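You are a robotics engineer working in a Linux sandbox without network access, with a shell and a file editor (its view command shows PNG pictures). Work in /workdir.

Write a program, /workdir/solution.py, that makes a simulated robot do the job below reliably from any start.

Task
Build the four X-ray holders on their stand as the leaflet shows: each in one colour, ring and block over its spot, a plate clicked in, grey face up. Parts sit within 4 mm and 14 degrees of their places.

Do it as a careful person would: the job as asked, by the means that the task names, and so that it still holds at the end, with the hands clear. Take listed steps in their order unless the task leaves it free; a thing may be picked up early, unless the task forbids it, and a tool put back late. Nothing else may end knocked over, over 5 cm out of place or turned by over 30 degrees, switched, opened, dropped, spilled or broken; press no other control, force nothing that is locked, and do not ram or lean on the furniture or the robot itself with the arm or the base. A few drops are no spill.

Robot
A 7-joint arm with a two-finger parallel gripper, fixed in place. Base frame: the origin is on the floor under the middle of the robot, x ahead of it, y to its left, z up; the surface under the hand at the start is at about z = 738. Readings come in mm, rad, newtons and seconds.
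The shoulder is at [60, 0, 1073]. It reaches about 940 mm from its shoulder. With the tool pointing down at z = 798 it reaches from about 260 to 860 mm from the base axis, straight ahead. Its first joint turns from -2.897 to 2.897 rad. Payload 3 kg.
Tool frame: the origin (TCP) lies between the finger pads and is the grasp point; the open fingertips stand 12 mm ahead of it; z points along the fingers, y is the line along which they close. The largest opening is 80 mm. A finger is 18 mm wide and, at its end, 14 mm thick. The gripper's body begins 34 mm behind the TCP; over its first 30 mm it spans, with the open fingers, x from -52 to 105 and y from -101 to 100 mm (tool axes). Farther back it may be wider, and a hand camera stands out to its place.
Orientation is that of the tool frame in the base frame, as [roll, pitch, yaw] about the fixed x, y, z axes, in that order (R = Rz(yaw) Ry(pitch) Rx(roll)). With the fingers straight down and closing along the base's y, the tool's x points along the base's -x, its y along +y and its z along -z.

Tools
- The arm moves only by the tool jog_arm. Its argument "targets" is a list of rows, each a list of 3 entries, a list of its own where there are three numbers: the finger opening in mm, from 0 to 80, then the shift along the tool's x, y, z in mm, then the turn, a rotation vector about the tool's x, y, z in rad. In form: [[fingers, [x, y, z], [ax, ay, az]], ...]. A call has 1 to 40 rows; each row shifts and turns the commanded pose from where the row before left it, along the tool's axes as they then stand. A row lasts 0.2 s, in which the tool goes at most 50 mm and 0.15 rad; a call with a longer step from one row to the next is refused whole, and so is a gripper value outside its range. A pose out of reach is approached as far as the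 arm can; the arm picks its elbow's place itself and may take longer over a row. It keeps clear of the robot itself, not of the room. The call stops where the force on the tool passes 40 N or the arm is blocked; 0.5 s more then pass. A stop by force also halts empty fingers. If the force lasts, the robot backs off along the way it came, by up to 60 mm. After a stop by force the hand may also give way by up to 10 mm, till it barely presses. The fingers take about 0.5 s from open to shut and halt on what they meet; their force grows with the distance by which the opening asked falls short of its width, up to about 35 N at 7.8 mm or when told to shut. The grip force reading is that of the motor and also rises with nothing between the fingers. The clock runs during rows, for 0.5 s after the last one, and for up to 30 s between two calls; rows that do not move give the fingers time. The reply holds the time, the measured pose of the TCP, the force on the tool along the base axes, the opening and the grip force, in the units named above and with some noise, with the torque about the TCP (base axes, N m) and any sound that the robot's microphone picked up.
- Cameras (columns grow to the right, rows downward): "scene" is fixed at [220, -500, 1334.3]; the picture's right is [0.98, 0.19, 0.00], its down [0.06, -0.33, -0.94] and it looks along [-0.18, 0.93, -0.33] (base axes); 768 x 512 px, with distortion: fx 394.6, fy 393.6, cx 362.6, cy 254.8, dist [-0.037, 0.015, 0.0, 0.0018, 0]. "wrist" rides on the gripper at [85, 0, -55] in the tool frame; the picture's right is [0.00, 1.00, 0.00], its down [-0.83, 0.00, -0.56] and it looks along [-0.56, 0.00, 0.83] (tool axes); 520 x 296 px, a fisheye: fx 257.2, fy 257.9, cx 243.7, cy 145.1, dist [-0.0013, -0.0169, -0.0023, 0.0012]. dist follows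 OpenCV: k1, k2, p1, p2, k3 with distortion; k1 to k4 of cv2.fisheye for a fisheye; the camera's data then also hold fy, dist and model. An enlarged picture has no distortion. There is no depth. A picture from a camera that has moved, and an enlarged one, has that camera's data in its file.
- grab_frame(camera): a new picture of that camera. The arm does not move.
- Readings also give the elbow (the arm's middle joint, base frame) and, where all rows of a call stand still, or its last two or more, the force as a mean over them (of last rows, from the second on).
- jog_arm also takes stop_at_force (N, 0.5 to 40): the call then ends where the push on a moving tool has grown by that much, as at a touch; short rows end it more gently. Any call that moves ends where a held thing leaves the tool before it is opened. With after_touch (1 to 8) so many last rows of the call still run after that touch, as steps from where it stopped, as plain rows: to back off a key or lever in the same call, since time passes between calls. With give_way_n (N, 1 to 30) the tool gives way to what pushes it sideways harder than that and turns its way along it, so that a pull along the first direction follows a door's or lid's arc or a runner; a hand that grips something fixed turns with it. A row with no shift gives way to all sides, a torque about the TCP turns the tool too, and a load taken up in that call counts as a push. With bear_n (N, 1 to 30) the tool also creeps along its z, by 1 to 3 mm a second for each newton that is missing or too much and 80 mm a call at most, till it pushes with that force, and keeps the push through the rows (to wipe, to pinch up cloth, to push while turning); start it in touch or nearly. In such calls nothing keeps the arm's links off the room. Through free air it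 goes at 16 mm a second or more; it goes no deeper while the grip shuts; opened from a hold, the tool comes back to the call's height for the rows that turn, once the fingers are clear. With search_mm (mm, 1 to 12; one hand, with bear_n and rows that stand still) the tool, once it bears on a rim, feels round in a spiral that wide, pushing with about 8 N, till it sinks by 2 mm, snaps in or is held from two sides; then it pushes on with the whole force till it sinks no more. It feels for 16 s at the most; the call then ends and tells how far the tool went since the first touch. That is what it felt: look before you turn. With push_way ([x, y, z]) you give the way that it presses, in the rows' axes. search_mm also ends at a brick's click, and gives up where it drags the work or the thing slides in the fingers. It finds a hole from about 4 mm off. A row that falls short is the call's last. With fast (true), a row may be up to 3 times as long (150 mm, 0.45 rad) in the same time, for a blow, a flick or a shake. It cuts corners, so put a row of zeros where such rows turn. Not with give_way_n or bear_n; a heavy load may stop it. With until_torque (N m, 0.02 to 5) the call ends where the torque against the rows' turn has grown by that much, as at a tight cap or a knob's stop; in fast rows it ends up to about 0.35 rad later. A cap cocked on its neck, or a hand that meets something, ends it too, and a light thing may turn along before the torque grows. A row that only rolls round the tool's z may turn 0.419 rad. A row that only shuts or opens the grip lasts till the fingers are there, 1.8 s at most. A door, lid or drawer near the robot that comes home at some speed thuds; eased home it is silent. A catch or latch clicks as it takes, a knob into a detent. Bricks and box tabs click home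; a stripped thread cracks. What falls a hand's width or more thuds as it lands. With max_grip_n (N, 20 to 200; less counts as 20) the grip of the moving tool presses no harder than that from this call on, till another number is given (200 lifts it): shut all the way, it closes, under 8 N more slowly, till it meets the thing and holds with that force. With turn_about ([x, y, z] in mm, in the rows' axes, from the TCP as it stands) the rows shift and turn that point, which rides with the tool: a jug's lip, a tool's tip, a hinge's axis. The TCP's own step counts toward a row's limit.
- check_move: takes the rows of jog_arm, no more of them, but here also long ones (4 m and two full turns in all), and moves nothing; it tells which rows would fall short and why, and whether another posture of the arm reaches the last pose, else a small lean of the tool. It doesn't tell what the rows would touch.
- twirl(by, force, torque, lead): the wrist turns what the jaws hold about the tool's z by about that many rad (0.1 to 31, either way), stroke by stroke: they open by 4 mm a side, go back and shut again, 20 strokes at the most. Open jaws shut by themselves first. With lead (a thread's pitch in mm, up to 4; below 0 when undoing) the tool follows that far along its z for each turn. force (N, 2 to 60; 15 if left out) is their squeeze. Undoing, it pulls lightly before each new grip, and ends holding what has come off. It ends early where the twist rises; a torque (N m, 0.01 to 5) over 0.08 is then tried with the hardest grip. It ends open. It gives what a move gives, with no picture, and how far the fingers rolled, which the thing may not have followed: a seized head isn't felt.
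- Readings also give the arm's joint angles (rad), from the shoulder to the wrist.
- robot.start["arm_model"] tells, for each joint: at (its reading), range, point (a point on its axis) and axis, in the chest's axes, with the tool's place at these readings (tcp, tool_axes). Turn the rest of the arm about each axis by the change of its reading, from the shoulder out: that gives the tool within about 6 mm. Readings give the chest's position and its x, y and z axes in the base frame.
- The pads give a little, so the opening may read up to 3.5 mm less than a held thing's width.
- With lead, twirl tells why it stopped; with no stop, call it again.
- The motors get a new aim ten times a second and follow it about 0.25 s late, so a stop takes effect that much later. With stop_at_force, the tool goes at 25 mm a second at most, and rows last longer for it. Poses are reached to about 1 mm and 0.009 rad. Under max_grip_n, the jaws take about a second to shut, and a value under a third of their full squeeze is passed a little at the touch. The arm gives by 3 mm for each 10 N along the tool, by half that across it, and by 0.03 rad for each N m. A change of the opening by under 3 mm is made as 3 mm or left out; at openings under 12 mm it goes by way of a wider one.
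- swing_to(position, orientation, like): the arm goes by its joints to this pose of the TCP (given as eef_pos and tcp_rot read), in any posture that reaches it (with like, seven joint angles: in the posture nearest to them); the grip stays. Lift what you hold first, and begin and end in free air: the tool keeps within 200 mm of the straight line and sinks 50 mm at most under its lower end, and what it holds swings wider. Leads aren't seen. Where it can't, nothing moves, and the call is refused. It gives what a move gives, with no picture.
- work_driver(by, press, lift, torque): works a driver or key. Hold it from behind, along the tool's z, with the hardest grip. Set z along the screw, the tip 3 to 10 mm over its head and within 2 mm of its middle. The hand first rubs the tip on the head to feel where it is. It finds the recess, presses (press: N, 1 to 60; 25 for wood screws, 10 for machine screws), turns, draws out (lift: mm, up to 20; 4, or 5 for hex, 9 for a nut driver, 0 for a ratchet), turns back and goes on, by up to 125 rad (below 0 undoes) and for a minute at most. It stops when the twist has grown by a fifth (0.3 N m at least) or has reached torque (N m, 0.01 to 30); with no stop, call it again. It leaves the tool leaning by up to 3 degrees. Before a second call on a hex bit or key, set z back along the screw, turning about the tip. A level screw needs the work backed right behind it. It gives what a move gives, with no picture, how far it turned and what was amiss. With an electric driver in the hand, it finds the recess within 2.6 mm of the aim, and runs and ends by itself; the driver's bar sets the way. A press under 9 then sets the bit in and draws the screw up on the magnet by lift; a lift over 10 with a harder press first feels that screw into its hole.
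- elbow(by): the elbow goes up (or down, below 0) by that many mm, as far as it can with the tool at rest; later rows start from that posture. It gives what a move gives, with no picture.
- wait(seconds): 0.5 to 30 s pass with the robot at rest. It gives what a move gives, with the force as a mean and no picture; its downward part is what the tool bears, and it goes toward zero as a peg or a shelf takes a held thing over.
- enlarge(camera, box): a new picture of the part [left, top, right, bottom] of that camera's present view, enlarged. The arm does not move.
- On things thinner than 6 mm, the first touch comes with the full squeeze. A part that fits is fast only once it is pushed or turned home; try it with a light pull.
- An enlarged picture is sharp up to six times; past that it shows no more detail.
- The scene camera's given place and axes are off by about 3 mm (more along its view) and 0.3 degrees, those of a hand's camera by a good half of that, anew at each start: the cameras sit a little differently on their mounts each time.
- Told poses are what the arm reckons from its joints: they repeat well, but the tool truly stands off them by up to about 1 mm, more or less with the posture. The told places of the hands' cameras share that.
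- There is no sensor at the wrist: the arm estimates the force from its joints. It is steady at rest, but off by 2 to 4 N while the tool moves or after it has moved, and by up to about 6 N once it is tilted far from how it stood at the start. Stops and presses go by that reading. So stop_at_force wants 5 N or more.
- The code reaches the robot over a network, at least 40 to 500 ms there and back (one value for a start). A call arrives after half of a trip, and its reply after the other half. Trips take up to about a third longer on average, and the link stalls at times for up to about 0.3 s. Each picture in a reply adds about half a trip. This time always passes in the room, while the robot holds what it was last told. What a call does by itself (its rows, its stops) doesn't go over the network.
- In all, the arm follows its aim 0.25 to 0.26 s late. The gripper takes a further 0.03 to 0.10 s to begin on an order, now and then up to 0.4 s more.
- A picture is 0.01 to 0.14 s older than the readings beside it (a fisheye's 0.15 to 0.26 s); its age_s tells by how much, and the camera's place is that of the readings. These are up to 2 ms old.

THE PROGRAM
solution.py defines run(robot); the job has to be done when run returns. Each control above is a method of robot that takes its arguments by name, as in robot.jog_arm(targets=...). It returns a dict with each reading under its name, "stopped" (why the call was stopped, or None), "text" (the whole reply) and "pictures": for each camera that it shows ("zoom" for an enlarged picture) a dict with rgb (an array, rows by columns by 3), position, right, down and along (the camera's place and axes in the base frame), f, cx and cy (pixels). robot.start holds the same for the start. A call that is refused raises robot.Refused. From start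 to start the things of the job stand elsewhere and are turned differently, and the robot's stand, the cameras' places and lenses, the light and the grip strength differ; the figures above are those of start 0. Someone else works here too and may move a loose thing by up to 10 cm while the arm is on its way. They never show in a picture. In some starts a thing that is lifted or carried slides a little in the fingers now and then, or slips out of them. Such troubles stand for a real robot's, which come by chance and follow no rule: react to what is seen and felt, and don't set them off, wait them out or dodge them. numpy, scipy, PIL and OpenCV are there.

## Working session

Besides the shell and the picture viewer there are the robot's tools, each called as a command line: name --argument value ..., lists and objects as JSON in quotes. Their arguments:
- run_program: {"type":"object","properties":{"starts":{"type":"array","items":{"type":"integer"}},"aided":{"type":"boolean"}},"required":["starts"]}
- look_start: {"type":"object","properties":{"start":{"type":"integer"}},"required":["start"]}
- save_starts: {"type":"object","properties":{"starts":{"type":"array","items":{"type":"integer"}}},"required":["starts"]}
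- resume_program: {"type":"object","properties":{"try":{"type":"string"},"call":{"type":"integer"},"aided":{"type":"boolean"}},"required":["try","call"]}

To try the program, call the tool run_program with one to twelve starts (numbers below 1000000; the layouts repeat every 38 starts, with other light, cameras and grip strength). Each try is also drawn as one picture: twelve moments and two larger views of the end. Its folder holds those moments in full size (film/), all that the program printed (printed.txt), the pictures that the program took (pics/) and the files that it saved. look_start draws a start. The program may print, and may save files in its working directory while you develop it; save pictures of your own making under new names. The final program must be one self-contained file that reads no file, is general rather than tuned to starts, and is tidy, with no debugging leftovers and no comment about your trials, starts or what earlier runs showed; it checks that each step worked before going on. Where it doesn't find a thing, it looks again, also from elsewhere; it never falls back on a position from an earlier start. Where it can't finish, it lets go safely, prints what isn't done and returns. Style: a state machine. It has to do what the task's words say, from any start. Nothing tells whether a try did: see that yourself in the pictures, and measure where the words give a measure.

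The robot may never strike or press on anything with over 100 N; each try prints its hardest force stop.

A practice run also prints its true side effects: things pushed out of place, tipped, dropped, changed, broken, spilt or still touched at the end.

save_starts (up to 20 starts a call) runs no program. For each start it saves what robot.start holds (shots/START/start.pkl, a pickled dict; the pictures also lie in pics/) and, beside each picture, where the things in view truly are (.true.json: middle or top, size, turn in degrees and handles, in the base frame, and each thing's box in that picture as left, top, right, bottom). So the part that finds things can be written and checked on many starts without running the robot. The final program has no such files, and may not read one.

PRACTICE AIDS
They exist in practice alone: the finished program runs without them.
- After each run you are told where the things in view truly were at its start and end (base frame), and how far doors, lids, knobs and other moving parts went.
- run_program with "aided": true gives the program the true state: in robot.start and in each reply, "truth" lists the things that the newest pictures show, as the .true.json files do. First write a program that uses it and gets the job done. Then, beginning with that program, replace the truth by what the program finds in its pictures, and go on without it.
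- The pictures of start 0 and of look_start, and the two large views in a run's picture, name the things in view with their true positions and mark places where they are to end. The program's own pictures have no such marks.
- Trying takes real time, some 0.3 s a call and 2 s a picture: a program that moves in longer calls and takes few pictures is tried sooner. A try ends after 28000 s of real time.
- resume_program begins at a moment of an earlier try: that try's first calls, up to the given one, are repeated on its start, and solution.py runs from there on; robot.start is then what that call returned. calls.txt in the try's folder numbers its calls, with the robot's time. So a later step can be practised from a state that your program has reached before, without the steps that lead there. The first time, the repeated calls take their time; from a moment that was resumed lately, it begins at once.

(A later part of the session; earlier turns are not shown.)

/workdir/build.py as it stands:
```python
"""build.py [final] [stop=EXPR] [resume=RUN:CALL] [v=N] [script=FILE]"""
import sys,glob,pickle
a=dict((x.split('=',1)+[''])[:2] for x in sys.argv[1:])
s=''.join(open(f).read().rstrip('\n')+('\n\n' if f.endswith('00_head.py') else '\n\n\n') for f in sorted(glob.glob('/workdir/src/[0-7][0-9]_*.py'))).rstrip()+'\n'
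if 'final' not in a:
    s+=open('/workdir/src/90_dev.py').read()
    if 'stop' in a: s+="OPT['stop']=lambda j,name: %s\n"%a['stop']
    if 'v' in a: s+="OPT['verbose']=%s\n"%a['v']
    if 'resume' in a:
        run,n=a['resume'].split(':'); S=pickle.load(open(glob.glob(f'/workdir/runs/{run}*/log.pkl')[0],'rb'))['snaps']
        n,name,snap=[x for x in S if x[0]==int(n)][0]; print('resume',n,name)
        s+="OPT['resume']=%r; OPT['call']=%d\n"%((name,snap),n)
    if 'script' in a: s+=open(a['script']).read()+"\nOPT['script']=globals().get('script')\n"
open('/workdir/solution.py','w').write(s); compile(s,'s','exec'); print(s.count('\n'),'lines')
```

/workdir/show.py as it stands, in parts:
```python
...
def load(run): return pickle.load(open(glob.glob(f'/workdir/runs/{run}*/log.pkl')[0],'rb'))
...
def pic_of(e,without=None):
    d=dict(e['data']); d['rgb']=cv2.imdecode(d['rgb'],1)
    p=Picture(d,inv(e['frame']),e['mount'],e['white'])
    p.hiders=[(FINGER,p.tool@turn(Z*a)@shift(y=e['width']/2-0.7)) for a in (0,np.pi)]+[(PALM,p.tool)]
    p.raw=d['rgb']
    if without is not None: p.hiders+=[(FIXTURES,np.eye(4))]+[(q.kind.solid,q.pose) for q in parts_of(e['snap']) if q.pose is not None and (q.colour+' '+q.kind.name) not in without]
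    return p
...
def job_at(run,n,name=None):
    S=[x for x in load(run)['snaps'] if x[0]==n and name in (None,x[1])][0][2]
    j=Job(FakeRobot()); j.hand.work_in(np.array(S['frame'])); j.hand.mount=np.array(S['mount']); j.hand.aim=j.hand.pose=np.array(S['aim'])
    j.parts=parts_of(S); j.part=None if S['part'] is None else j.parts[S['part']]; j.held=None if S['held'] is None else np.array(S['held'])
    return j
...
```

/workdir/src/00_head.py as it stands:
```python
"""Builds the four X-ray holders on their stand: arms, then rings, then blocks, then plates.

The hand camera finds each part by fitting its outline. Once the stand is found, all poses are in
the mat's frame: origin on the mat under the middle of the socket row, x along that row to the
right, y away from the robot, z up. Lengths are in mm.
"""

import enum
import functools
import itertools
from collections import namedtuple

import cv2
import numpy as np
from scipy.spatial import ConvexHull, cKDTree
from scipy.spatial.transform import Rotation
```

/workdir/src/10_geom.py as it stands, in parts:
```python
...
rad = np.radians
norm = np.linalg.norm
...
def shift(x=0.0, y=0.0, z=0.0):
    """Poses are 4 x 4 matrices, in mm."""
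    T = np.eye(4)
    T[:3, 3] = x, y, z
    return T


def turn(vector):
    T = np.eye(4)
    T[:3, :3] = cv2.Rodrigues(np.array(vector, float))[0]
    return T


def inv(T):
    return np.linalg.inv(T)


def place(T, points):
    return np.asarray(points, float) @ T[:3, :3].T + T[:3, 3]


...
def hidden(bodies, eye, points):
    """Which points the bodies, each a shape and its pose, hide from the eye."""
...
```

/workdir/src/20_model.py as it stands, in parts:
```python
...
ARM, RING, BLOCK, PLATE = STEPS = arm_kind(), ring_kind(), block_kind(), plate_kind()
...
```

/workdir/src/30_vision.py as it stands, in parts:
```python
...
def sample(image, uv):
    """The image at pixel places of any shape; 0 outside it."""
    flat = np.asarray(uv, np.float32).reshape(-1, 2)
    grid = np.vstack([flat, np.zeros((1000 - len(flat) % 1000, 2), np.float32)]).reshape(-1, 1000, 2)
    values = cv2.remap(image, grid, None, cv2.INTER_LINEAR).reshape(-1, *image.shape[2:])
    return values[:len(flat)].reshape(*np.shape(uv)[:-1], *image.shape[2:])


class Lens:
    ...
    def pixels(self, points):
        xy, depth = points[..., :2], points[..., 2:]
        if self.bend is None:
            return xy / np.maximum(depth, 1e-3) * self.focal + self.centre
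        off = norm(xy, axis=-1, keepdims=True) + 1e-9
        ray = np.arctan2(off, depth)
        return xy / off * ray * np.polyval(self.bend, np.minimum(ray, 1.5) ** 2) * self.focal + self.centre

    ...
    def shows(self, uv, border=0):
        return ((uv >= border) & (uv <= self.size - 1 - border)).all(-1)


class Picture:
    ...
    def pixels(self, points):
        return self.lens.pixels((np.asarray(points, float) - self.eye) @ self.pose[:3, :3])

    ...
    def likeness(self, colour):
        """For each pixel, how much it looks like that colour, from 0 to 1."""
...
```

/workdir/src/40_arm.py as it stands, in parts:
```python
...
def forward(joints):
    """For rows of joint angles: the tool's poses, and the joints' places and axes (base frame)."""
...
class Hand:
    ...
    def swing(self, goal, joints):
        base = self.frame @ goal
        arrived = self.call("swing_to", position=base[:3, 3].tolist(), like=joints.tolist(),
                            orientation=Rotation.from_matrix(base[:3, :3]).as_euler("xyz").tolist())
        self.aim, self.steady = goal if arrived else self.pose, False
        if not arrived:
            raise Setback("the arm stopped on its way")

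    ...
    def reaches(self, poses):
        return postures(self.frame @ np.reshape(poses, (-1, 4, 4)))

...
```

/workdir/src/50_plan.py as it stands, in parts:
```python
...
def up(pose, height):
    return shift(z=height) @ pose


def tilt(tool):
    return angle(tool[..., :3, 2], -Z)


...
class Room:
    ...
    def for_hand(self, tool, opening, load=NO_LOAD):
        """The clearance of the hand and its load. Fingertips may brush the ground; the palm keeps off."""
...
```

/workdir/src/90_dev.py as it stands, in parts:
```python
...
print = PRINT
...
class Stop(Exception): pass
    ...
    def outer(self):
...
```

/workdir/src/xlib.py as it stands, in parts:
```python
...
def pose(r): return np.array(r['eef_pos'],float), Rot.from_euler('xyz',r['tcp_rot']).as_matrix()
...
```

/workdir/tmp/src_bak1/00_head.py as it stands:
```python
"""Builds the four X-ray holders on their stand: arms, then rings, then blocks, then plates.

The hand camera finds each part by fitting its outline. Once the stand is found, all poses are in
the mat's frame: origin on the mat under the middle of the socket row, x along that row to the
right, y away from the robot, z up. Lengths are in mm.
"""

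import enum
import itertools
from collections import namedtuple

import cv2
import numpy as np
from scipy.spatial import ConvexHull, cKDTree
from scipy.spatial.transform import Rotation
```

View /workdir/tmp/a.png

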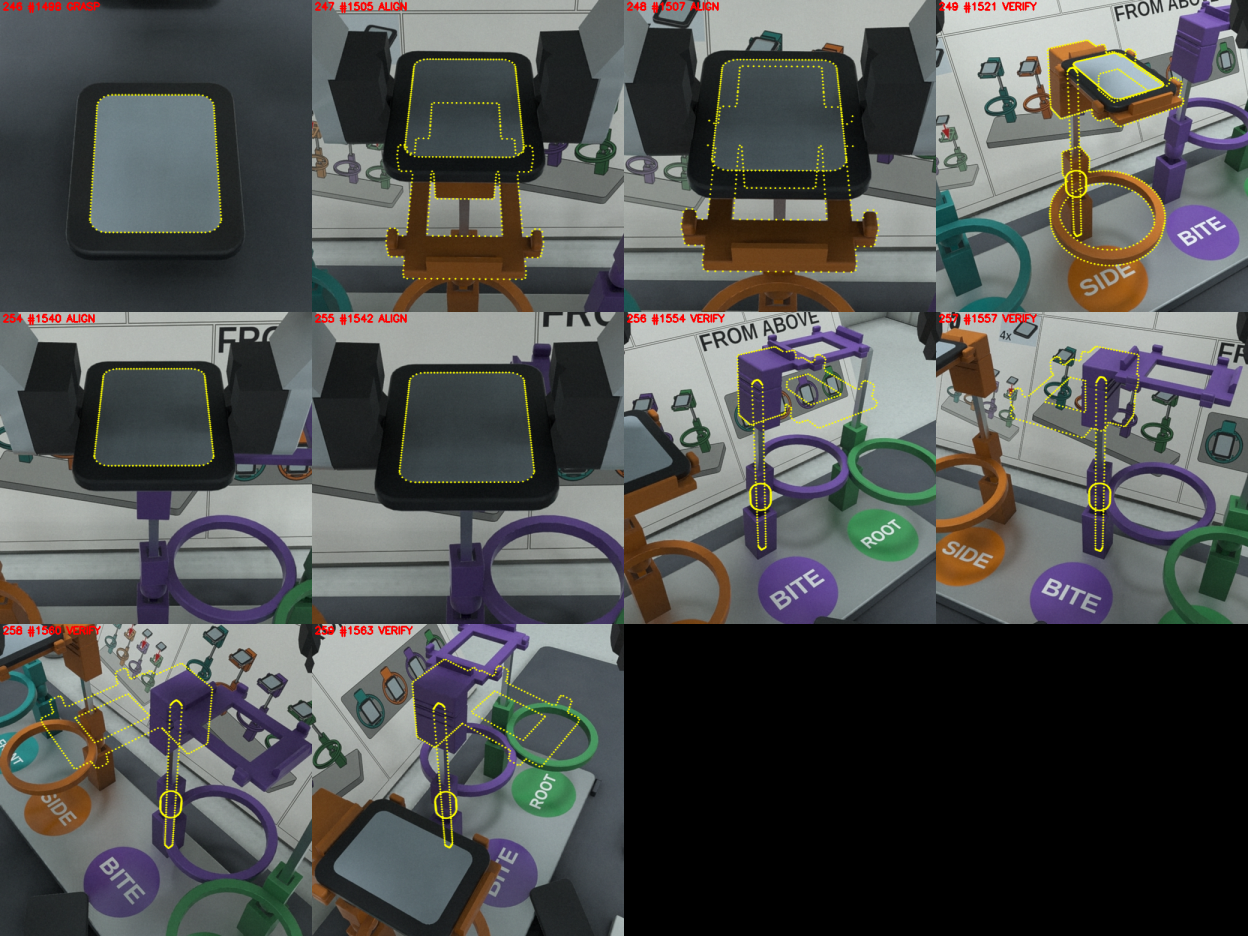

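```bash
cd /workdir && cat > tmp/t.py <<'E'
from show import *
L=load('015_start2')['log']
seat=shift(38.7,-0.9,116.7); rs=shift(38.7,0,67)
for i,e in enumerate(L):
    if e['n']<374 or e['n']>1530: continue
    p=pic_of(e); out=[]
    for k,T in ((BLOCK,seat),(RING,rs)):
      for a in (0,90):
        pts=place(T@turn(Z*rad(a)),k.fine[k.fine[:,1]<-15]); uv=p.pixels(pts); ok=p.lens.shows(uv)&~hidden(p.hiders,p.eye,pts)
        out.append('%.2f'%sample(p.likeness('purple'),uv[ok]).mean() if ok.mean()>.4 else '-')
    if out!=['-']*4: print(i,e['n'],e['state'],e['part'],out)
E
./py tmp/t.py; grep -n "^[A-Z_]* the\|stopped\|heard" runs/015_start2/detail.txt | grep -v "^[0-9]*:PLAN\|^[0-9]*:LOCATE" | sed -n 50,175p | cut -c1-200
```

```text
84 374 VERIFY the purple holder's block ['0.84', '0.03', '0.82', '0.08']
88 390 ALIGN the green holder's block ['-', '0.37', '0.33', '0.14']
89 392 ALIGN the green holder's block ['-', '0.46', '0.36', '0.18']
90 405 ALIGN the green holder's block ['-', '0.53', '0.33', '0.13']
91 417 ALIGN the green holder's block ['-', '0.53', '0.34', '0.13']
92 419 ALIGN the green holder's block ['-', '0.57', '0.36', '0.14']
93 432 ALIGN the green holder's block ['-', '0.58', '0.38', '0.15']
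94 434 ALIGN the green holder's block ['-', '0.53', '0.34', '0.16']
95 446 ALIGN the green holder's block ['-', '0.51', '0.33', '0.15']
96 458 ALIGN the green holder's block ['-', '0.51', '0.33', '0.15']
97 460 ALIGN the green holder's block ['-', '0.58', '0.38', '0.18']
98 478 LAY_DOWN the green holder's block ['-', '0.56', '-', '0.17']
102 501 ALIGN the green holder's block ['-', '0.48', '0.33', '0.09']
103 503 ALIGN the green holder's block ['-', '0.56', '0.41', '0.10']
104 515 ALIGN the green holder's block ['-', '0.53', '0.35', '0.09']
105 528 ALIGN the green holder's block ['-', '0.55', '0.36', '0.10']
106 541 ALIGN the green holder's block ['-', '0.62', '0.41', '0.10']
107 543 ALIGN the green holder's block ['-', '0.57', '0.40', '0.11']
108 555 ALIGN the green holder's block ['-', '0.54', '0.34', '0.10']
109 557 ALIGN the green holder's block ['-', '0.57', '0.36', '0.12']
110 569 ALIGN the green holder's block ['-', '0.61', '0.38', '0.11']
111 581 LAY_DOWN the green holder's block ['-', '0.59', '-', '0.13']
115 604 ALIGN the green holder's block ['-', '0.47', '0.33', '0.10']
116 606 ALIGN the green holder's block ['-', '0.63', '0.41', '0.13']
117 618 ALIGN the green holder's block ['-', '0.56', '0.35', '0.10']
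118 630 ALIGN the green holder's block ['-', '0.59', '0.40', '0.12']
119 632 ALIGN the green holder's block ['-', '0.66', '0.42', '0.14']
120 644 ALIGN the green holder's block ['-', '0.67', '0.43', '0.14']
121 646 ALIGN the green holder's block ['-', '0.60', '0.41', '0.14']
122 658 ALIGN the green holder's block ['-', '0.57', '0.35', '0.14']
123 671 ALIGN the green holder's block ['-', '0.61', '0.35', '0.16']
124 673 ALIGN the green holder's block ['-', '0.64', '0.43', '0.17']
125 685 LAY_DOWN the green holder's block ['-', '0.62', '-', '0.16']
147 797 ALIGN the orange holder's block ['-', '-', '0.38', '0.65']
148 799 ALIGN the orange holder's block ['-', '-', '0.47', '0.64']
149 810 VERIFY the orange holder's block ['-', '-', '0.45', '0.66']
150 813 VERIFY the orange holder's block ['0.09', '-', '0.05', '-']
154 829 ALIGN the green holder's block ['-', '0.51', '0.33', '0.16']
155 831 ALIGN the green holder's block ['-', '0.65', '0.40', '0.18']
156 843 ALIGN the green holder's block ['-', '0.63', '0.37', '0.20']
157 855 ALIGN the green holder's block ['-', '0.63', '0.37', '0.20']
158 867 ALIGN the green holder's block ['-', '0.67', '0.39', '0.21']
159 869 ALIGN the green holder's block ['-', '0.62', '0.40', '0.24']
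160 881 ALIGN the green holder's block ['-', '0.57', '0.36', '0.21']
161 893 ALIGN the green holder's block ['-', '0.62', '0.35', '0.20']
162 895 ALIGN the green holder's block ['-', '0.66', '0.43', '0.24']
163 908 LAY_DOWN the green holder's block ['-', '0.61', '-', '0.25']
167 931 ALIGN the green holder's block ['-', '0.46', '0.34', '0.21']
168 933 ALIGN the green holder's block ['-', '0.62', '0.42', '0.22']
169 945 ALIGN the green holder's block ['-', '0.55', '0.37', '0.21']
170 957 ALIGN the green holder's block ['-', '0.59', '0.40', '0.21']
171 969 ALIGN the green holder's block ['-', '0.65', '0.42', '0.21']
172 971 ALIGN the green holder's block ['-', '0.56', '0.37', '0.22']
173 983 ALIGN the green holder's block ['-', '0.56', '0.37', '0.20']
174 985 ALIGN the green holder's block ['-', '0.61', '0.39', '0.20']
175 997 ALIGN the green holder's block ['-', '0.58', '0.37', '0.20']
176 999 ALIGN the green holder's block ['-', '0.59', '0.44', '0.23']
177 1011 LAY_DOWN the green holder's block ['-', '0.59', '-', '0.20']
195 1094 ALIGN the green holder's block ['-', '0.50', '0.33', '0.21']
196 1096 ALIGN the green holder's block ['-', '0.63', '0.38', '0.20']
197 1108 ALIGN the green holder's block ['-', '0.59', '0.35', '0.20']
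198 1120 ALIGN the green holder's block ['-', '0.58', '0.34', '0.20']
199 1122 ALIGN the green holder's block ['-', '0.65', '0.41', '0.21']
200 1134 ALIGN the green holder's block ['-', '0.61', '0.37', '0.19']
201 1147 ALIGN the green holder's block ['-', '0.57', '0.35', '0.21']
202 1149 ALIGN the green holder's block ['-', '0.62', '0.36', '0.19']
203 1162 ALIGN the green holder's block ['-', '0.56', '0.36', '0.20']
204 1174 LAY_DOWN the green holder's block ['-', '0.56', '-', '0.21']
208 1197 ALIGN the green holder's block ['-', '0.43', '0.33', '0.21']
209 1199 ALIGN the green holder's block ['-', '0.59', '0.42', '0.21']
210 1211 ALIGN the green holder's block ['-', '0.60', '0.42', '0.21']
211 1223 ALIGN the green holder's block ['-', '0.59', '0.38', '0.21']
212 1235 ALIGN the green holder's block ['-', '0.66', '0.43', '0.20']
213 1237 ALIGN the green holder's block ['-', '0.59', '0.42', '0.24']
214 1250 ALIGN the green holder's block ['-', '0.53', '0.34', '0.21']
215 1252 ALIGN the green holder's block ['-', '0.58', '0.37', '0.21']
216 1264 ALIGN the green holder's block ['-', '0.60', '0.38', '0.20']
217 1277 LAY_DOWN the green holder's block ['-', '0.59', '-', '0.22']
221 1300 ALIGN the green holder's block ['-', '0.44', '0.33', '0.22']
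222 1302 ALIGN the green holder's block ['-', '0.59', '0.42', '0.20']
223 1314 ALIGN the green holder's block ['-', '0.61', '0.37', '0.18']
224 1327 ALIGN the green holder's block ['-', '0.59', '0.40', '0.23']
225 1339 ALIGN the green holder's block ['-', '0.62', '0.41', '0.20']
226 1341 ALIGN the green holder's block ['-', '0.59', '0.41', '0.21']
227 1354 ALIGN the green holder's block ['-', '0.56', '0.37', '0.20']
228 1356 ALIGN the green holder's block ['-', '0.61', '0.36', '0.19']
229 1368 ALIGN the green holder's block ['-', '0.58', '0.36', '0.19']
230 1380 LAY_DOWN the green holder's block ['-', '0.59', '-', '0.21']
234 1403 ALIGN the green holder's block ['-', '0.42', '0.33', '0.21']
235 1405 ALIGN the green holder's block ['-', '0.59', '0.39', '0.22']
236 1417 ALIGN the green holder's block ['-', '0.58', '0.38', '0.23']
237 1429 ALIGN the green holder's block ['-', '0.58', '0.39', '0.22']
238 1441 ALIGN the green holder's block ['-', '0.66', '0.44', '0.21']
239 1443 ALIGN the green holder's block ['-', '0.58', '0.39', '0.25']
240 1456 ALIGN the green holder's block ['-', '0.55', '0.37', '0.21']
241 1468 ALIGN the green holder's block ['-', '0.56', '0.35', '0.20']
242 1470 ALIGN the green holder's block ['-', '0.61', '0.44', '0.25']
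243 1482 LAY_DOWN the green holder's block ['-', '0.60', '-', '0.23']
249 1521 VERIFY the orange holder's plate ['-', '-', '0.45', '0.71']
250 1524 VERIFY the orange holder's plate ['0.08', '-', '0.05', '-']
249:RECOVER the purple holder's block calls 337-339 t594 cpu 0.0
252:SEARCH the purple holder's block calls 339-348 t607 cpu 1.5
258:GRASP the purple holder's block calls 348-354 t619 cpu 0.1
260:CARRY the purple holder's block calls 354-357 t626 cpu 0.5
261:ALIGN the purple holder's block calls 357-364 t634 cpu 0.3
271:INSERT the purple holder's block calls 364-367 t639 cpu 0.0
272:VERIFY the purple holder's block calls 367-374 t650 cpu 0.4
282:GRASP the green holder's block calls 380-386 t671 cpu 0.1
284:CARRY the green holder's block calls 386-389 t679 cpu 0.8
285:ALIGN the green holder's block calls 389-396 t687 cpu 0.2
292:    #397 jog_arm t688.8 at [117.5   0.2 165.2] F[ 0.5 -2.7 -1.5] w21.6 stopped in row 4: the force on the tool changed by as much as was asked; the commanded pose now lies on the row's line, as fa
299:INSERT the green holder's block calls 396-403 t696 cpu 0.0
300:ALIGN the green holder's block calls 403-409 t703 cpu 0.1
305:    #410 jog_arm t704.8 at [118.3   0.8 164.3] F[ 0.9 -0.3  1.5] w21.6 stopped in row 5: the force on the tool changed by as much as was asked; the commanded pose now lies on the row's line, as fa
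311:INSERT the green holder's block calls 409-415 t711 cpu 0.0
312:ALIGN the green holder's block calls 415-423 t720 cpu 0.2
319:    #424 jog_arm t721.1 at [119.1   0.9 164.9] F[-0.3 -1.5  0.3] w21.6 stopped in row 4: the force on the tool changed by as much as was asked; the commanded pose now lies on the row's line, as fa
326:INSERT the green holder's block calls 423-430 t728 cpu 0.0
327:ALIGN the green holder's block calls 430-438 t737 cpu 0.3
334:    #439 jog_arm t738.8 at [116.3   0.7 164.6] F[ 1.5 -1.1  1. ] w21.6 stopped in row 5: the force on the tool changed by as much as was asked; the commanded pose now lies on the row's line, as fa
340:INSERT the green holder's block calls 438-444 t745 cpu 0.0
341:ALIGN the green holder's block calls 444-450 t752 cpu 0.1
346:    #451 jog_arm t753.3 at [118.6   1.6 164.6] F[ 0.8 -0.7  0.4] w21.6 stopped in row 5: the force on the tool changed by as much as was asked; the commanded pose now lies on the row's line, as fa
352:INSERT the green holder's block calls 450-456 t759 cpu 0.0
353:ALIGN the green holder's block calls 456-464 t768 cpu 0.2
360:    #465 jog_arm t769.6 at [117.9  -1.3 164.6] F[1.1 0.1 1.1] w21.6 stopped in row 5: the force on the tool changed by as much as was asked; the commanded pose now lies on the row's line, as far a
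372:INSERT the green holder's block calls 464-476 t783 cpu 0.1
373:LAY_DOWN the green holder's block calls 476-484 t796 cpu 0.4
380:GRASP the green holder's block calls 491-497 t818 cpu 0.1
382:CARRY the green holder's block calls 497-500 t824 cpu 0.9
383:ALIGN the green holder's block calls 500-507 t832 cpu 0.3
390:    #508 jog_arm t833.5 at [118.3  -0.3 163.8] F[-0.1 -1.2  0.7] w22.1 stopped in row 4: the force on the tool changed by as much as was asked; the commanded pose now lies on the row's line, as fa
396:INSERT the green holder's block calls 507-513 t839 cpu 0.0
397:ALIGN the green holder's block calls 513-519 t846 cpu 0.1
402:    #520 jog_arm t847.9 at [119.   -0.4 163.9] F[ 1.3 -2.5  0.1] w22.1 stopped in row 4: the force on the tool changed by as much as was asked; the commanded pose now lies on the row's line, as fa
409:INSERT the green holder's block calls 519-526 t855 cpu 0.0
410:ALIGN the green holder's block calls 526-532 t862 cpu 0.1
415:    #533 jog_arm t863.5 at [119.4  -0.4 164.2] F[ 0.5 -0.6 -0.5] w22.1 stopped in row 4: the force on the tool changed by as much as was asked; the commanded pose now lies on the row's line, as fa
422:INSERT the green holder's block calls 532-539 t871 cpu 0.0
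423:ALIGN the green holder's block calls 539-547 t880 cpu 0.2
430:    #548 jog_arm t881.2 at [117.1  -0.7 163.8] F[-0.1 -2.6  1. ] w22.1 stopped in row 4: the force on the tool changed by as much as was asked; the commanded pose now lies on the row's line, as fa
436:INSERT the green holder's block calls 547-553 t887 cpu 0.0
437:ALIGN the green holder's block calls 553-561 t896 cpu 0.2
444:    #562 jog_arm t897.6 at [118.7   2.  164. ] F[-1.1  0.4 -0.4] w22.1 stopped in row 5: the force on the tool changed by as much as was asked; the commanded pose now lies on the row's line, as fa
450:INSERT the green holder's block calls 561-567 t904 cpu 0.0
451:ALIGN the green holder's block calls 567-573 t910 cpu 0.1
456:    #574 jog_arm t912.0 at [118.4  -1.6 164.2] F[1.  0.9 0.7] w22.1 stopped in row 4: the force on the tool changed by as much as was asked; the commanded pose now lies on the row's line, as far a
462:INSERT the green holder's block calls 573-579 t918 cpu 0.0
463:LAY_DOWN the green holder's block calls 579-587 t932 cpu 0.4
470:GRASP the green holder's block calls 594-600 t955 cpu 0.1
472:CARRY the green holder's block calls 600-603 t962 cpu 0.6
473:ALIGN the green holder's block calls 603-610 t970 cpu 0.2
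480:    #611 jog_arm t971.2 at [118.   -0.3 164.2] F[ 0.9 -1.2  1.6] w22.1 stopped in row 4: the force on the tool changed by as much as was asked; the commanded pose now lies on the row's line, as fa
486:INSERT the green holder's block calls 610-616 t977 cpu 0.0
487:ALIGN the green holder's block calls 616-622 t984 cpu 0.1
492:    #623 jog_arm t985.7 at [117.9  -0.4 164. ] F[ 0.6 -2.   1.2] w22.1 stopped in row 4: the force on the tool changed by as much as was asked; the commanded pose now lies on the row's line, as fa
498:INSERT the green holder's block calls 622-628 t992 cpu 0.0
499:ALIGN the green holder's block calls 628-636 t1000 cpu 0.2
506:    #637 jog_arm t1002.0 at [120.    1.1 164.3] F[-0.9 -0.7  0.7] w22.1 stopped in row 4: the force on the tool changed by as much as was asked; the commanded pose now lies on the row's line, as f
512:INSERT the green holder's block calls 636-642 t1008 cpu 0.0
513:ALIGN the green holder's block calls 642-650 t1017 cpu 0.2
520:    #651 jog_arm t1018.6 at [117.1   0.3 163.8] F[-0.7 -0.9  2.1] w22.1 stopped in row 5: the force on the tool changed by as much as was asked; the commanded pose now lies on the row's line, as f
526:INSERT the green holder's block calls 650-656 t1024 cpu 0.0
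527:ALIGN the green holder's block calls 656-662 t1031 cpu 0.1
532:    #663 jog_arm t1032.8 at [118.4   1.9 164.2] F[ 1.2 -0.8  0.8] w22.1 stopped in row 4: the force on the tool changed by as much as was asked; the commanded pose now lies on the row's line, as f
539:INSERT the green holder's block calls 662-669 t1040 cpu 0.0
540:ALIGN the green holder's block calls 669-677 t1049 cpu 0.2
547:    #678 jog_arm t1050.5 at [118.7  -1.8 164. ] F[-0.4 -1.2  0.9] w22.1 stopped in row 4: the force on the tool changed by as much as was asked; the commanded pose now lies on the row's line, as f
553:INSERT the green holder's block calls 677-683 t1056 cpu 0.0
554:LAY_DOWN the green holder's block calls 683-691 t1070 cpu 0.3
562:GRASP the teal holder's block calls 698-704 t1094 cpu 0.1
564:LAY_DOWN the teal holder's block calls 704-711 t1107 cpu 0.2
572:GRASP the teal holder's block calls 718-724 t1134 cpu 0.2
574:LAY_DOWN the teal holder's block calls 724-732 t1148 cpu 0.7
583:GRASP the teal holder's block calls 745-751 t1180 cpu 0.2
585:LAY_DOWN the teal holder's block calls 751-759 t1195 cpu 2.2
592:GRASP the orange holder's block calls 766-772 t1220 cpu 0.1
594:LAY_DOWN the orange holder's block calls 772-780 t1235 cpu 2.0
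601:GRASP the orange holder's block calls 787-793 t1259 cpu 0.1
603:CARRY the orange holder's block calls 793-796 t1266 cpu 0.4
604:ALIGN the orange holder's block calls 796-803 t1273 cpu 0.2
614:INSERT the orange holder's block calls 803-806 t1278 cpu 0.0
615:VERIFY the orange holder's block calls 806-813 t1289 cpu 0.4
625:GRASP the green holder's block calls 819-825 t1310 cpu 0.1
627:CARRY the green holder's block calls 825-828 t1316 cpu 0.4
628:ALIGN the green holder's block calls 828-835 t1324 cpu 0.2
635:    #836 jog_arm t1325.6 at [118.1  -0.2 163.8] F[-0.3 -0.9 -0.3] w22.1 stopped in row 4: the force on the tool changed by as much as was asked; the commanded pose now lies on the row's line, as f
641:INSERT the green holder's block calls 835-841 t1332 cpu 0.0
642:ALIGN the green holder's block calls 841-847 t1338 cpu 0.1
647:    #848 jog_arm t1340.1 at [118.5   0.1 163.9] F[-0.2 -0.7  1.2] w22.1 stopped in row 4: the force on the tool changed by as much as was asked; the commanded pose now lies on the row's line, as f
653:INSERT the green holder's block calls 847-853 t1346 cpu 0.0
654:ALIGN the green holder's block calls 853-859 t1353 cpu 0.1
659:    #860 jog_arm t1354.5 at [119.5   0.7 163.9] F[ 1.3 -0.4  1. ] w22.1 stopped in row 4: the force on the tool changed by as much as was asked; the commanded pose now lies on the row's line, as f
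665:INSERT the green holder's block calls 859-865 t1360 cpu 0.0
666:ALIGN the green holder's block calls 865-873 t1369 cpu 0.2
673:    #874 jog_arm t1370.7 at [116.6  -0.2 164. ] F[ 0.3 -1.2 -0.3] w22.1 stopped in row 4: the force on the tool changed by as much as was asked; the commanded pose now lies on the row's line, as f
679:INSERT the green holder's block calls 873-879 t1376 cpu 0.0
680:ALIGN the green holder's block calls 879-885 t1383 cpu 0.1
685:    #886 jog_arm t1384.8 at [118.5   1.2 164.3] F[ 0.7 -1.3 -0.2] w22.1 stopped in row 4: the force on the tool changed by as much as was asked; the commanded pose now lies on the row's line, as f
691:INSERT the green holder's block calls 885-891 t1391 cpu 0.0
692:ALIGN the green holder's block calls 891-899 t1400 cpu 0.2
699:    #900 jog_arm t1401.2 at [118.6  -1.  163.8] F[-0.1 -0.2  0.4] w22.1 stopped in row 4: the force on the tool changed by as much as was asked; the commanded pose now lies on the row's line, as f
706:INSERT the green holder's block calls 899-906 t1408 cpu 0.0
707:LAY_DOWN the green holder's block calls 906-914 t1422 cpu 0.3
714:GRASP the green holder's block calls 921-927 t1444 cpu 0.1
716:CARRY the green holder's block calls 927-930 t1452 cpu 0.4
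717:ALIGN the green holder's block calls 930-937 t1459 cpu 0.2
724:    #938 jog_arm t1461.0 at [118.2   0.5 163.7] F[ 0.  -0.2  1.8] w22.1 stopped in row 4: the force on the tool changed by as much as was asked; the commanded pose now lies on the row's line, as f
730:INSERT the green holder's block calls 937-943 t1467 cpu 0.0
731:ALIGN the green holder's block calls 943-949 t1474 cpu 0.1
736:    #950 jog_arm t1475.4 at [118.6   0.4 164.1] F[ 0.5 -0.3  0.6] w22.1 stopped in row 4: the force on the tool changed by as much as was asked; the commanded pose now lies on the row's line, as f
742:INSERT the green holder's block calls 949-955 t1481 cpu 0.0
743:ALIGN the green holder's block calls 955-961 t1488 cpu 0.1
748:    #962 jog_arm t1489.7 at [120.    0.3 164.1] F[-0.1 -1.   1.7] w22.1 stopped in row 4: the force on the tool changed by as much as was asked; the commanded pose now lies on the row's line, as f
754:INSERT the green holder's block calls 961-967 t1496 cpu 0.0
755:ALIGN the green holder's block calls 967-975 t1504 cpu 0.2
762:    #976 jog_arm t1506.0 at [117.1   0.6 164. ] F[-0.7 -0.   1.1] w22.1 stopped in row 4: the force on the tool changed by as much as was asked; the commanded pose now lies on the row's line, as f
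768:INSERT the green holder's block calls 975-981 t1512 cpu 0.0
769:ALIGN the green holder's block calls 981-989 t1521 cpu 0.2
776:    #990 jog_arm t1522.3 at [118.5   1.8 163.7] F[-0.  -1.8 -0. ] w22.1 stopped in row 4: the force on the tool changed by as much as was asked; the commanded pose now lies on the row's line, as f
782:INSERT the green holder's block calls 989-995 t1528 cpu 0.0
783:ALIGN the green holder's block calls 995-1003 t1537 cpu 0.2
790:    #1004 jog_arm t1538.9 at [118.4  -0.9 163.9] F[ 0.4 -0.2  0.8] w22.1 stopped in row 4: the force on the tool changed by as much as was asked; the commanded pose now lies on the row's line, as 
796:INSERT the green holder's block calls 1003-1009 t1545 cpu 0.0
797:LAY_DOWN the green holder's block calls 1009-1017 t1559 cpu 0.3
805:GRASP the teal holder's block calls 1024-1030 t1585 cpu 0.1
```

```bash
cd /workdir && sed -n '375,391p' runs/015_start2/calls.txt | cut -c1-420; cat > tmp/t.py <<'E'
from show import *
np.set_printoptions(precision=2,suppress=True,linewidth=200)
j=job_at('015_start2',386,'CARRY'); hand=j.hand; part=j.part; hand.width=22
room=j.room(part); goal=up(part.seat()@inv(j.held),part.kind.lead+22); load=place(j.held,part.kind.coarse)
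print([(str(p),p.done,None if p.pose is None else p.pose[:3,3]) for p in j.parts if p.colour=='purple'])
for height in range(0,361,30):
    start,end=(up(pose,max(0,height-pose[2,3])) for pose in (hand.aim,goal))
    first,last=hand.reaches([start,end])[0]
    shares=np.linspace(0,1,2+int(norm((last-first)*[700,600,600,400,250,250,120])/12))
    way=inv(hand.frame)@forward(first+np.outer(shares,last-first))[0]
    c=[room.for_hand(pose,hand.width,load) for pose in way]
    print(height,min(c),first,last)
    if min(c)>15:
        for w,x in list(zip(way,c))[::3]: print(w[:3,3],x)
        break
E
./py tmp/t.py
```

```text
375 653.3 s swing_to
376 655.0 s jog_arm
377 655.3 s enlarge
378 657.6 s swing_to
379 659.2 s jog_arm
380 659.7 s enlarge
381 662.5 s swing_to
382 664.4 s jog_arm
383 664.8 s enlarge
384 668.0 s jog_arm
385 669.6 s jog_arm
386 671.2 s jog_arm
387 673.7 s jog_arm
388 677.8 s swing_to
389 679.4 s jog_arm
390 679.8 s enlarge
391 681.6 s jog_arm
[("the purple holder's socket", True, array([38.56,  0.04,  0.01])), ("the purple holder's arm", True, array([38.6 , -0.07, 14.01])), ("the purple holder's ring", True, array([39.07, -0.08, 66.87])), ("the purple holder's block", True, array([ 38.91,  -0.9 , 116.72])), ("the purple holder's plate", False, array([  40.06, -133.12,   10.65]))]
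0 -28.839025164972995 [ 0.5   0.41  0.59  2.66 -0.29 -0.19 -0.46] [ 0.73  0.63 -0.01  1.46 -0.02  1.14 -0.2 ]
30 -28.839025164972995 [ 0.5   0.41  0.59  2.66 -0.29 -0.19 -0.46] [ 0.73  0.63 -0.01  1.46 -0.02  1.14 -0.2 ]
60 -28.839025164972995 [ 0.5   0.41  0.59  2.66 -0.29 -0.19 -0.46] [ 0.73  0.63 -0.01  1.46 -0.02  1.14 -0.2 ]
90 0.613864277126369 [ 1.1   0.23  0.27  2.52  1.44  0.1  -1.83] [ 0.73  0.63 -0.01  1.46 -0.02  1.14 -0.2 ]
120 0.978382817273846 [ 1.25  0.12  0.11  2.58  1.24  0.15 -1.62] [ 0.73  0.63 -0.01  1.46 -0.02  1.14 -0.2 ]
150 6.140945570184576 [ 1.31  0.02  0.03  2.63  1.02  0.19 -1.41] [ 0.73  0.63 -0.01  1.46 -0.02  1.14 -0.2 ]
180 9.483852890493553 [ 1.37 -0.07 -0.06  2.66  0.8   0.24 -1.21] [ 0.73  0.63 -0.01  1.46 -0.02  1.14 -0.2 ]
210 33.5033868049757 [ 1.38 -0.16 -0.11  2.67  0.62  0.3  -1.05] [ 0.73  0.61 -0.01  1.45 -0.02  1.18 -0.2 ]
[-180.6 -231.5  210. ] 90.0
[-178.78 -216.7   212.98] 90.0
[-176.   -202.09  215.64] 90.0
[-172.27 -187.7   217.98] 90.0
[-167.59 -173.57  220.  ] 90.0
[-161.94 -159.72  221.71] 90.0
[-155.35 -146.2   223.12] 90.0
[-147.8  -133.05  224.22] 90.0
[-139.31 -120.28  225.04] 90.0
[-129.89 -107.95  225.58] 90.0
[-119.54  -96.09  225.86] 90.0
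[-108.28  -84.73  225.88] 90.0
[-96.13 -73.91 225.67] 86.73571144314755
[-83.11 -63.67 225.23] 84.91419346781846
[-69.23 -54.04 224.59] 75.43455912330751
[-54.53 -45.07 223.76] 66.42434308282313
[-39.03 -36.79 222.76] 61.4707809120777
[-22.75 -29.24 221.61] 53.90588040188206
[ -5.74 -22.46 220.31] 43.559173515344405
[ 11.97 -16.48 218.89] 37.195822285772515
[ 30.33 -11.34 217.37] 34.58851999636451
[ 49.32  -7.08 215.77] 33.92628264383023
[ 68.87  -3.73 214.09] 34.18650240559452
[ 88.95  -1.33 212.36] 41.17288077123493
[109.49   0.09 210.59] 44.165235152580465
```

```bash
cd /workdir && cat > tmp/s.py <<'E'
def script(j):
    hand=j.hand; part=j.part
    hand.aim=hand.pose
    room=j.room(part); goal=up(part.seat()@inv(j.held),part.kind.lead+22); load=place(j.held,part.kind.coarse)
    end=up(goal,210-goal[2,3]); first=hand.joints; last=hand.reaches([end])[0][0]
    print(hand.pose[:3,3],first,last)
    shares=np.linspace(0,1,25)
    way=inv(hand.frame)@forward(first+np.outer(shares,last-first))[0]
    for w in way: print(w[:3,3],round(tilt(w)),round(room.for_hand(w,hand.width,load)))
    hand.swing(end,last); print(hand.joints, hand.robot.last['text'])
E
python3 build.py resume=015_start2:386 script=tmp/s.py
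```

```text
resume 386 CARRY
1580 lines
```

resume_program --try "015_start2" --call 387 --aided true

```text
start 2: the program ran to its end; ended at 680 s after 2 calls; force stops 0; side effects: holder block green is still touched; picture: runs/016_start2/film.png
truly, at the start (base frame, mm): teal collared arm middle [370.0, 449.0, 817.0], turned -37.0 degrees; teal aiming ring middle [645.0, 386.0, 764.0], turned -37.0 degrees; teal holder block middle [695.0, 207.0, 760.0], turned 177.0 degrees; orange collared arm middle [325.0, 389.0, 817.0], turned -37.0 degrees; orange aiming ring middle [250.0, 704.0, 764.0], turned 147.0 degrees; orange holder block middle [556.0, 326.0, 761.0], turned 168.0 degrees; purple collared arm middle [318.0, 488.0, 817.0], turned -37.0 degrees; purple aiming ring middle [736.0, 306.0, 764.0], turned -125.0 degrees; purple holder block middle [238.0, 531.0, 779.0], turned -37.0 degrees; green collared arm middle [273.0, 427.0, 817.0], turned -37.0 degrees; green aiming ring middle [312.0, 635.0, 764.0], turned -37.0 degrees; green holder block middle [211.0, 427.0, 761.0], turned 11.0 degrees; sleeved plate middle [442.0, 395.0, 765.0], turned -37.0 degrees; sleeved plate middle [395.0, 331.0, 765.0], turned -37.0 degrees; sleeved plate middle [502.0, 350.0, 765.0], turned -37.0 degrees; sleeved plate middle [455.0, 286.0, 765.0], turned -37.0 degrees
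truly, at the end (base frame, mm): teal collared arm middle [396.0, 595.0, 831.0], turned -37.0 degrees; teal aiming ring middle [378.0, 570.0, 829.0], turned -37.0 degrees; teal holder block middle [695.0, 207.0, 760.0], turned 177.0 degrees; orange collared arm middle [458.0, 548.0, 831.0], turned -37.0 degrees; orange aiming ring middle [440.0, 524.0, 829.0], turned -37.0 degrees; orange holder block middle [556.0, 326.0, 761.0], turned 168.0 degrees; purple collared arm middle [521.0, 502.0, 831.0], turned -30.0 degrees; purple aiming ring middle [549.0, 490.0, 830.0], turned 65.0 degrees; purple holder block middle [545.0, 489.0, 890.0], turned 61.0 degrees; green collared arm middle [583.0, 455.0, 831.0], turned -127.0 degrees; green aiming ring middle [565.0, 431.0, 829.0], turned -36.0 degrees; green holder block middle [566.0, 433.0, 956.0], turned -37.0 degrees; sleeved plate middle [442.0, 395.0, 765.0], turned -37.0 degrees; sleeved plate middle [395.0, 331.0, 765.0], turned -37.0 degrees; sleeved plate middle [502.0, 350.0, 765.0], turned -37.0 degrees; sleeved plate middle [455.0, 286.0, 765.0], turned -37.0 degrees
[-180.24 -232.62  210.09] [-0.78  0.41  1.88  2.68 -0.47  0.28 -0.27] [ 0.73  0.61 -0.01  1.45 -0.02  1.18 -0.2 ]
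[-180.28 -231.99  210.8 ] 24 90
[-170.19 -214.9   212.95] 24 90
[-159.31 -198.59  213.76] 23 90
[-147.73 -183.09  213.26] 22 90
[-135.52 -168.41  211.55] 22 90
[-122.77 -154.56  208.73] 21 90
[-109.56 -141.55  204.95] 20 90
[ -95.95 -129.36  200.36] 19 90
[ -82.   -118.    195.17] 18 55
[ -67.78 -107.43  189.59] 17 42
[-53.35 -97.61 183.82] 16 39
[-38.78 -88.5  178.12] 15 37
[-24.13 -80.04 172.72] 14 28
[ -9.49 -72.15 167.87] 13 11
[  5.07 -64.76 163.81] 12 -3
[ 19.45 -57.77 160.77] 11 -3
[ 33.53 -51.08 158.98] 10 -4
[ 47.18 -44.62 158.65] 9 -1
[ 60.26 -38.28 159.96] 9 1
[ 72.6 -32.  163.1] 8 1
[ 84.02 -25.7  168.19] 7 6
[ 94.32 -19.32 175.36] 7 14
[103.3  -12.86 184.69] 6 19
[110.75  -6.29 196.23] 6 30
[116.43   0.34 210.  ] 6 44
[ 0.73  0.61 -0.01  1.45 -0.02  1.18 -0.2 ] clock: 679.4
eef_pos: [582.9, 456.4, 965.1]
tcp_rot: [-3.138, -0.098, -2.21]
force: [-1.2, -0.1, -2.1]
moment: [-0.24, -0.19, -0.22]
width: 21.6
finger_force: 27.3
joint angles: [0.73, 0.607, -0.007, 1.449, -0.021, 1.18, -0.201]
elbow: [245.0, 165.0, 1286.0]
chest position: [-0.1, 0.1, 1073.1]
chest axes: [[1.0, 0.0, 0.0001], [0.0, 1.0, 0.0], [-0.0001, 0.0, 1.0]]
```

```bash
cd /workdir && for s in 1 2 3; do grep -B2 -A1 "stopped on its way\|met something" runs/015_start$s/detail.txt | cut -c1-330; done; sed -n 798,822p runs/015_start2/detail.txt | cut -c1-200; sed -n 555,600p runs/015_start2/detail.txt | cut -c1-200
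```

```text
    #452 jog_arm t756.5 at [-256.6 -211.2  180.6] F[ 0.3 -1.  -0.9] w0.0 stopped in row 3: the held thing left the tool; the commanded pose is now the measured one ['stopped in row 3: the held thing left the tool; the commanded pose is now the measured one']
CARRY the green holder's block calls 451-452 t756 cpu 0.8
!! CARRY, the green holder's block: the arm stopped on its way
RECOVER the green holder's block calls 452-454 t759 cpu 0.0
    #337 jog_arm t590.6 at [-205.4 -118.2  150.3] F[ 1.  -0.6 -0.8] w0.0 stopped in row 3: the held thing left the tool; the commanded pose is now the measured one ['stopped in row 3: the held thing left the tool; the commanded pose is now the measured one']
CARRY the purple holder's block calls 336-337 t591 cpu 0.3
!! CARRY, the purple holder's block: the arm stopped on its way
RECOVER the purple holder's block calls 337-339 t594 cpu 0.0
LAY_DOWN the green holder's ring calls 165-169 t311 cpu 0.2
    fit green ring pics [40] x1 share 0.99 n150 [-207.99   11.65   33.75] r[-0.   0.1 -0.3]
!! LAY_DOWN, the green holder's ring: the arm stopped on its way
RECOVER the green holder's ring calls 169-171 t314 cpu 0.0
--
GRASP the green holder's ring calls 180-184 t336 cpu 0.1
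    fit green ring pics [44] x1 share 1.00 n212 [-205.26  -16.39   -0.56] r[-0.2  0.  -6.2]
!! GRASP, the green holder's ring: the fingers met something
RECOVER the green holder's ring calls 184-186 t339 cpu 0.0
--
    #199 jog_arm t361.9 at [-205.4  -17.9  166.5] F[ 1.7  0.  -0.2] w0.0 stopped in row 4: the held thing left the tool; the commanded pose is now the measured one ['stopped in row 4: the held thing left the tool; the commanded pose is now the measured one']
CARRY the green holder's ring calls 198-199 t362 cpu 0.1
!! CARRY, the green holder's ring: the arm stopped on its way
RECOVER the green holder's ring calls 199-201 t365 cpu 0.0
    fit green block pics [177] x1 share 0.97 n254 [116.75  -1.58 149.66] r[0.1 0.1 0.1]
LOCATE the teal holder's block calls 1017-1024 t1571 cpu 1.3
    fit teal block pics [178, 179] x2 share 0.99 n406 [-208.6  -197.45   12.21] r[  7.1 -91.9  37.7]
    fit teal block pics [179] x7 share 0.63 n231 [-215.76 -191.75    1.5 ] r[  8.4 -93.8  34.9]
    TRUTH [-212.2 -228.7   20.9] tilt 90 mine [-212.9 -229.    21.5]
PLAN the teal holder's block calls 1024-1024 t1571 cpu 0.4
    pick cost 89.3 opening 26 tilt 21 pad [8.5 0.  6.6] dir [-0.99  0.    0.1 ] tumble True
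GRASP the teal holder's block calls 1024-1030 t1585 cpu 0.1
    fit teal block pics [180] x1 share 0.97 n250 [-208.54 -197.26   12.25] r[  7.1 -91.8  37.7]
LAY_DOWN the teal holder's block calls 1030-1037 t1599 cpu 2.2
    fit teal block pics [181] x75 share 0.68 n213 [-207.15 -195.     45.  ] r[  15.6 -113.    38.3]
LOCATE the teal holder's block calls 1037-1050 t1620 cpu 1.7
    fit teal block pics [182, 183] x4 share 0.94 n544 [-199.63 -201.79   33.37] r[-88.6 146.6 -18.5]
    fit teal block pics [183] x7 share 0.93 n273 [-199.84 -201.35   31.38] r[-89.  147.  -16.9]
    fit teal block pics [184, 185] x1 share 0.97 n543 [-199.83 -201.78   33.62] r[-88.4 146.6 -18.8]
    TRUTH [-171.8 -216.1   21.9] tilt 166 mine [-172.2 -216.3   22.3]
PLAN the teal holder's block calls 1050-1050 t1620 cpu 0.6
    pick cost 67.9 opening 36 tilt 51 pad [0.  2.1 4.2] dir [ 0.   -0.59  0.81] tumble True
GRASP the teal holder's block calls 1050-1056 t1632 cpu 0.1
    fit teal block pics [186] x1 share 0.91 n237 [-200.11 -202.2    33.61] r[-88.5 146.6 -18.7]
LAY_DOWN the teal holder's block calls 1056-1060 t1635 cpu 0.2
    fit teal block pics [187] x1 share 0.97 n227 [-199.79 -202.54   68.05] r[-89.2 146.7 -19.2]
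!! LAY_DOWN, the teal holder's block: swing_to was refused: it found no way there; nothing moved
RECOVER the teal holder's block calls 1060-1061 t1636 cpu 0.0
LAY_DOWN the teal holder's block calls 1061-1064 t1638 cpu 0.3
    fit green block pics [125] x1 share 0.97 n233 [117.06  -2.36 149.1 ] r[0.3 0.  0. ]
LOCATE the teal holder's block calls 691-698 t1081 cpu 1.2
    fit teal block pics [126, 127] x2 share 0.80 n460 [ 354.53 -164.76    0.45] r[ -90.6  -27.2 -120.6]
    fit teal block pics [127] x2 share 0.68 n208 [ 353.13 -166.85    4.57] r[ -90.3  -25.5 -120.4]
    TRUTH [ 354.9 -133.2    4.8] tilt 74 mine [ 354.6 -132.     5.8]
PLAN the teal holder's block calls 698-698 t1081 cpu 0.4
    pick cost 39.8 opening 26 tilt 14 pad [8.  0.  8.8] dir [-0.87  0.   -0.5 ] tumble True
GRASP the teal holder's block calls 698-704 t1094 cpu 0.1
    fit teal block pics [128] x1 share 0.77 n225 [ 354.39 -164.58    0.35] r[ -90.7  -27.2 -120.7]
LAY_DOWN the teal holder's block calls 704-711 t1107 cpu 0.2
    fit teal block pics [129] x1 share 0.89 n121 [ 355.18 -164.47   35.  ] r[ -90.7  -27.3 -120.3]
LOCATE the teal holder's block calls 711-718 t1119 cpu 1.4
    fit teal block pics [130, 131] x2 share 0.97 n430 [ 299.14 -192.48   12.3 ] r[-24.5 -86.9   6. ]
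    fit teal block pics [131] x8 share 0.65 n248 [ 292.92 -184.55    0.33] r[-24.6 -90.6   5.4]
    TRUTH [ 275.8 -214.6   20.8] tilt 90 mine [ 275.3 -213.7   21.4]
PLAN the teal holder's block calls 718-718 t1119 cpu 0.4
    pick cost 54.0 opening 26 tilt 20 pad [ 8.5  0.  16.4] dir [-0.99  0.   -0.1 ] tumble True
GRASP the teal holder's block calls 718-724 t1134 cpu 0.2
    fit teal block pics [132] x1 share 0.99 n257 [ 299.44 -191.89   12.21] r[-24.5 -86.9   6. ]
LAY_DOWN the teal holder's block calls 724-732 t1148 cpu 0.7
    fit teal block pics [133] x1 share 1.00 n229 [ 300.24 -192.6    46.47] r[-24.8 -86.2   5.6]
LOCATE the teal holder's block calls 732-745 t1167 cpu 1.6
    fit teal block pics [134, 135] x2 share 1.00 n485 [-188.58 -221.99   12.28] r[ 24.3 -91.5  53.9]
    fit teal block pics [135] x8 share 0.99 n230 [-188.85 -221.05    9.78] r[ 25.1 -90.9  53.6]
    fit teal block pics [136, 137] x1 share 0.98 n477 [-188.49 -221.88   12.55] r[ 24.5 -91.5  53.8]
    TRUTH [-180.7 -252.6   20.9] tilt 90 mine [-181.1 -252.9   21.7]
PLAN the teal holder's block calls 745-745 t1167 cpu 0.4
    pick cost 48.5 opening 21 tilt 35 pad [8.  0.  8.8] dir [-0.87  0.   -0.5 ] tumble True
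GRASP the teal holder's block calls 745-751 t1180 cpu 0.2
    fit teal block pics [138] x1 share 0.94 n233 [-188.11 -222.22   12.76] r[ 24.5 -91.5  53.8]
LAY_DOWN the teal holder's block calls 751-759 t1195 cpu 2.2
    fit teal block pics [139] x75 share 0.65 n121 [-187.79 -221.8    47.03] r[ 24.  -91.2  53.8]
LOCATE the orange holder's block calls 759-766 t1208 cpu 0.3
    fit orange block pics [140, 141] x1 share 0.98 n525 [ 185.25 -150.64    3.17] r[   9.2  -38.9 -151.1]
    TRUTH [ 172.4 -120.8    5.8] tilt 29 mine [ 171.5 -120.6    6.5]
PLAN the orange holder's block calls 766-766 t1208 cpu 0.4
    pick cost 10.0 opening 31 tilt 1 pad [ 0.   2.8 24. ] dir [ 0.   -0.5  -0.87] tumble True
GRASP the orange holder's block calls 766-772 t1220 cpu 0.1
    fit orange block pics [142] x1 share 1.00 n220 [ 185.3  -150.81    3.09] r[   9.2  -39.  -151. ]
LAY_DOWN the orange holder's block calls 772-780 t1235 cpu 2.0
    fit orange block pics [143] x75 share 0.66 n67 [ 185.25 -149.86   37.02] r[   8.9  -38.  -151.4]
LOCATE the orange holder's block calls 780-787 t1248 cpu 0.2
    fit orange block pics [144, 145] x1 share 0.96 n537 [ 311.48 -203.7     2.22] r[ 27.6  -9.9 -38.6]
    TRUTH [ 290.8 -229.6    5.8] tilt 29 mine [ 290.5 -229.2    5.7]
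PLAN the orange holder's block calls 787-787 t1248 cpu 0.3
    pick cost 5.5 opening 36 tilt 29 pad [ 0.   1.  24.5] dir [ 0.  0. -1.] tumble False
```

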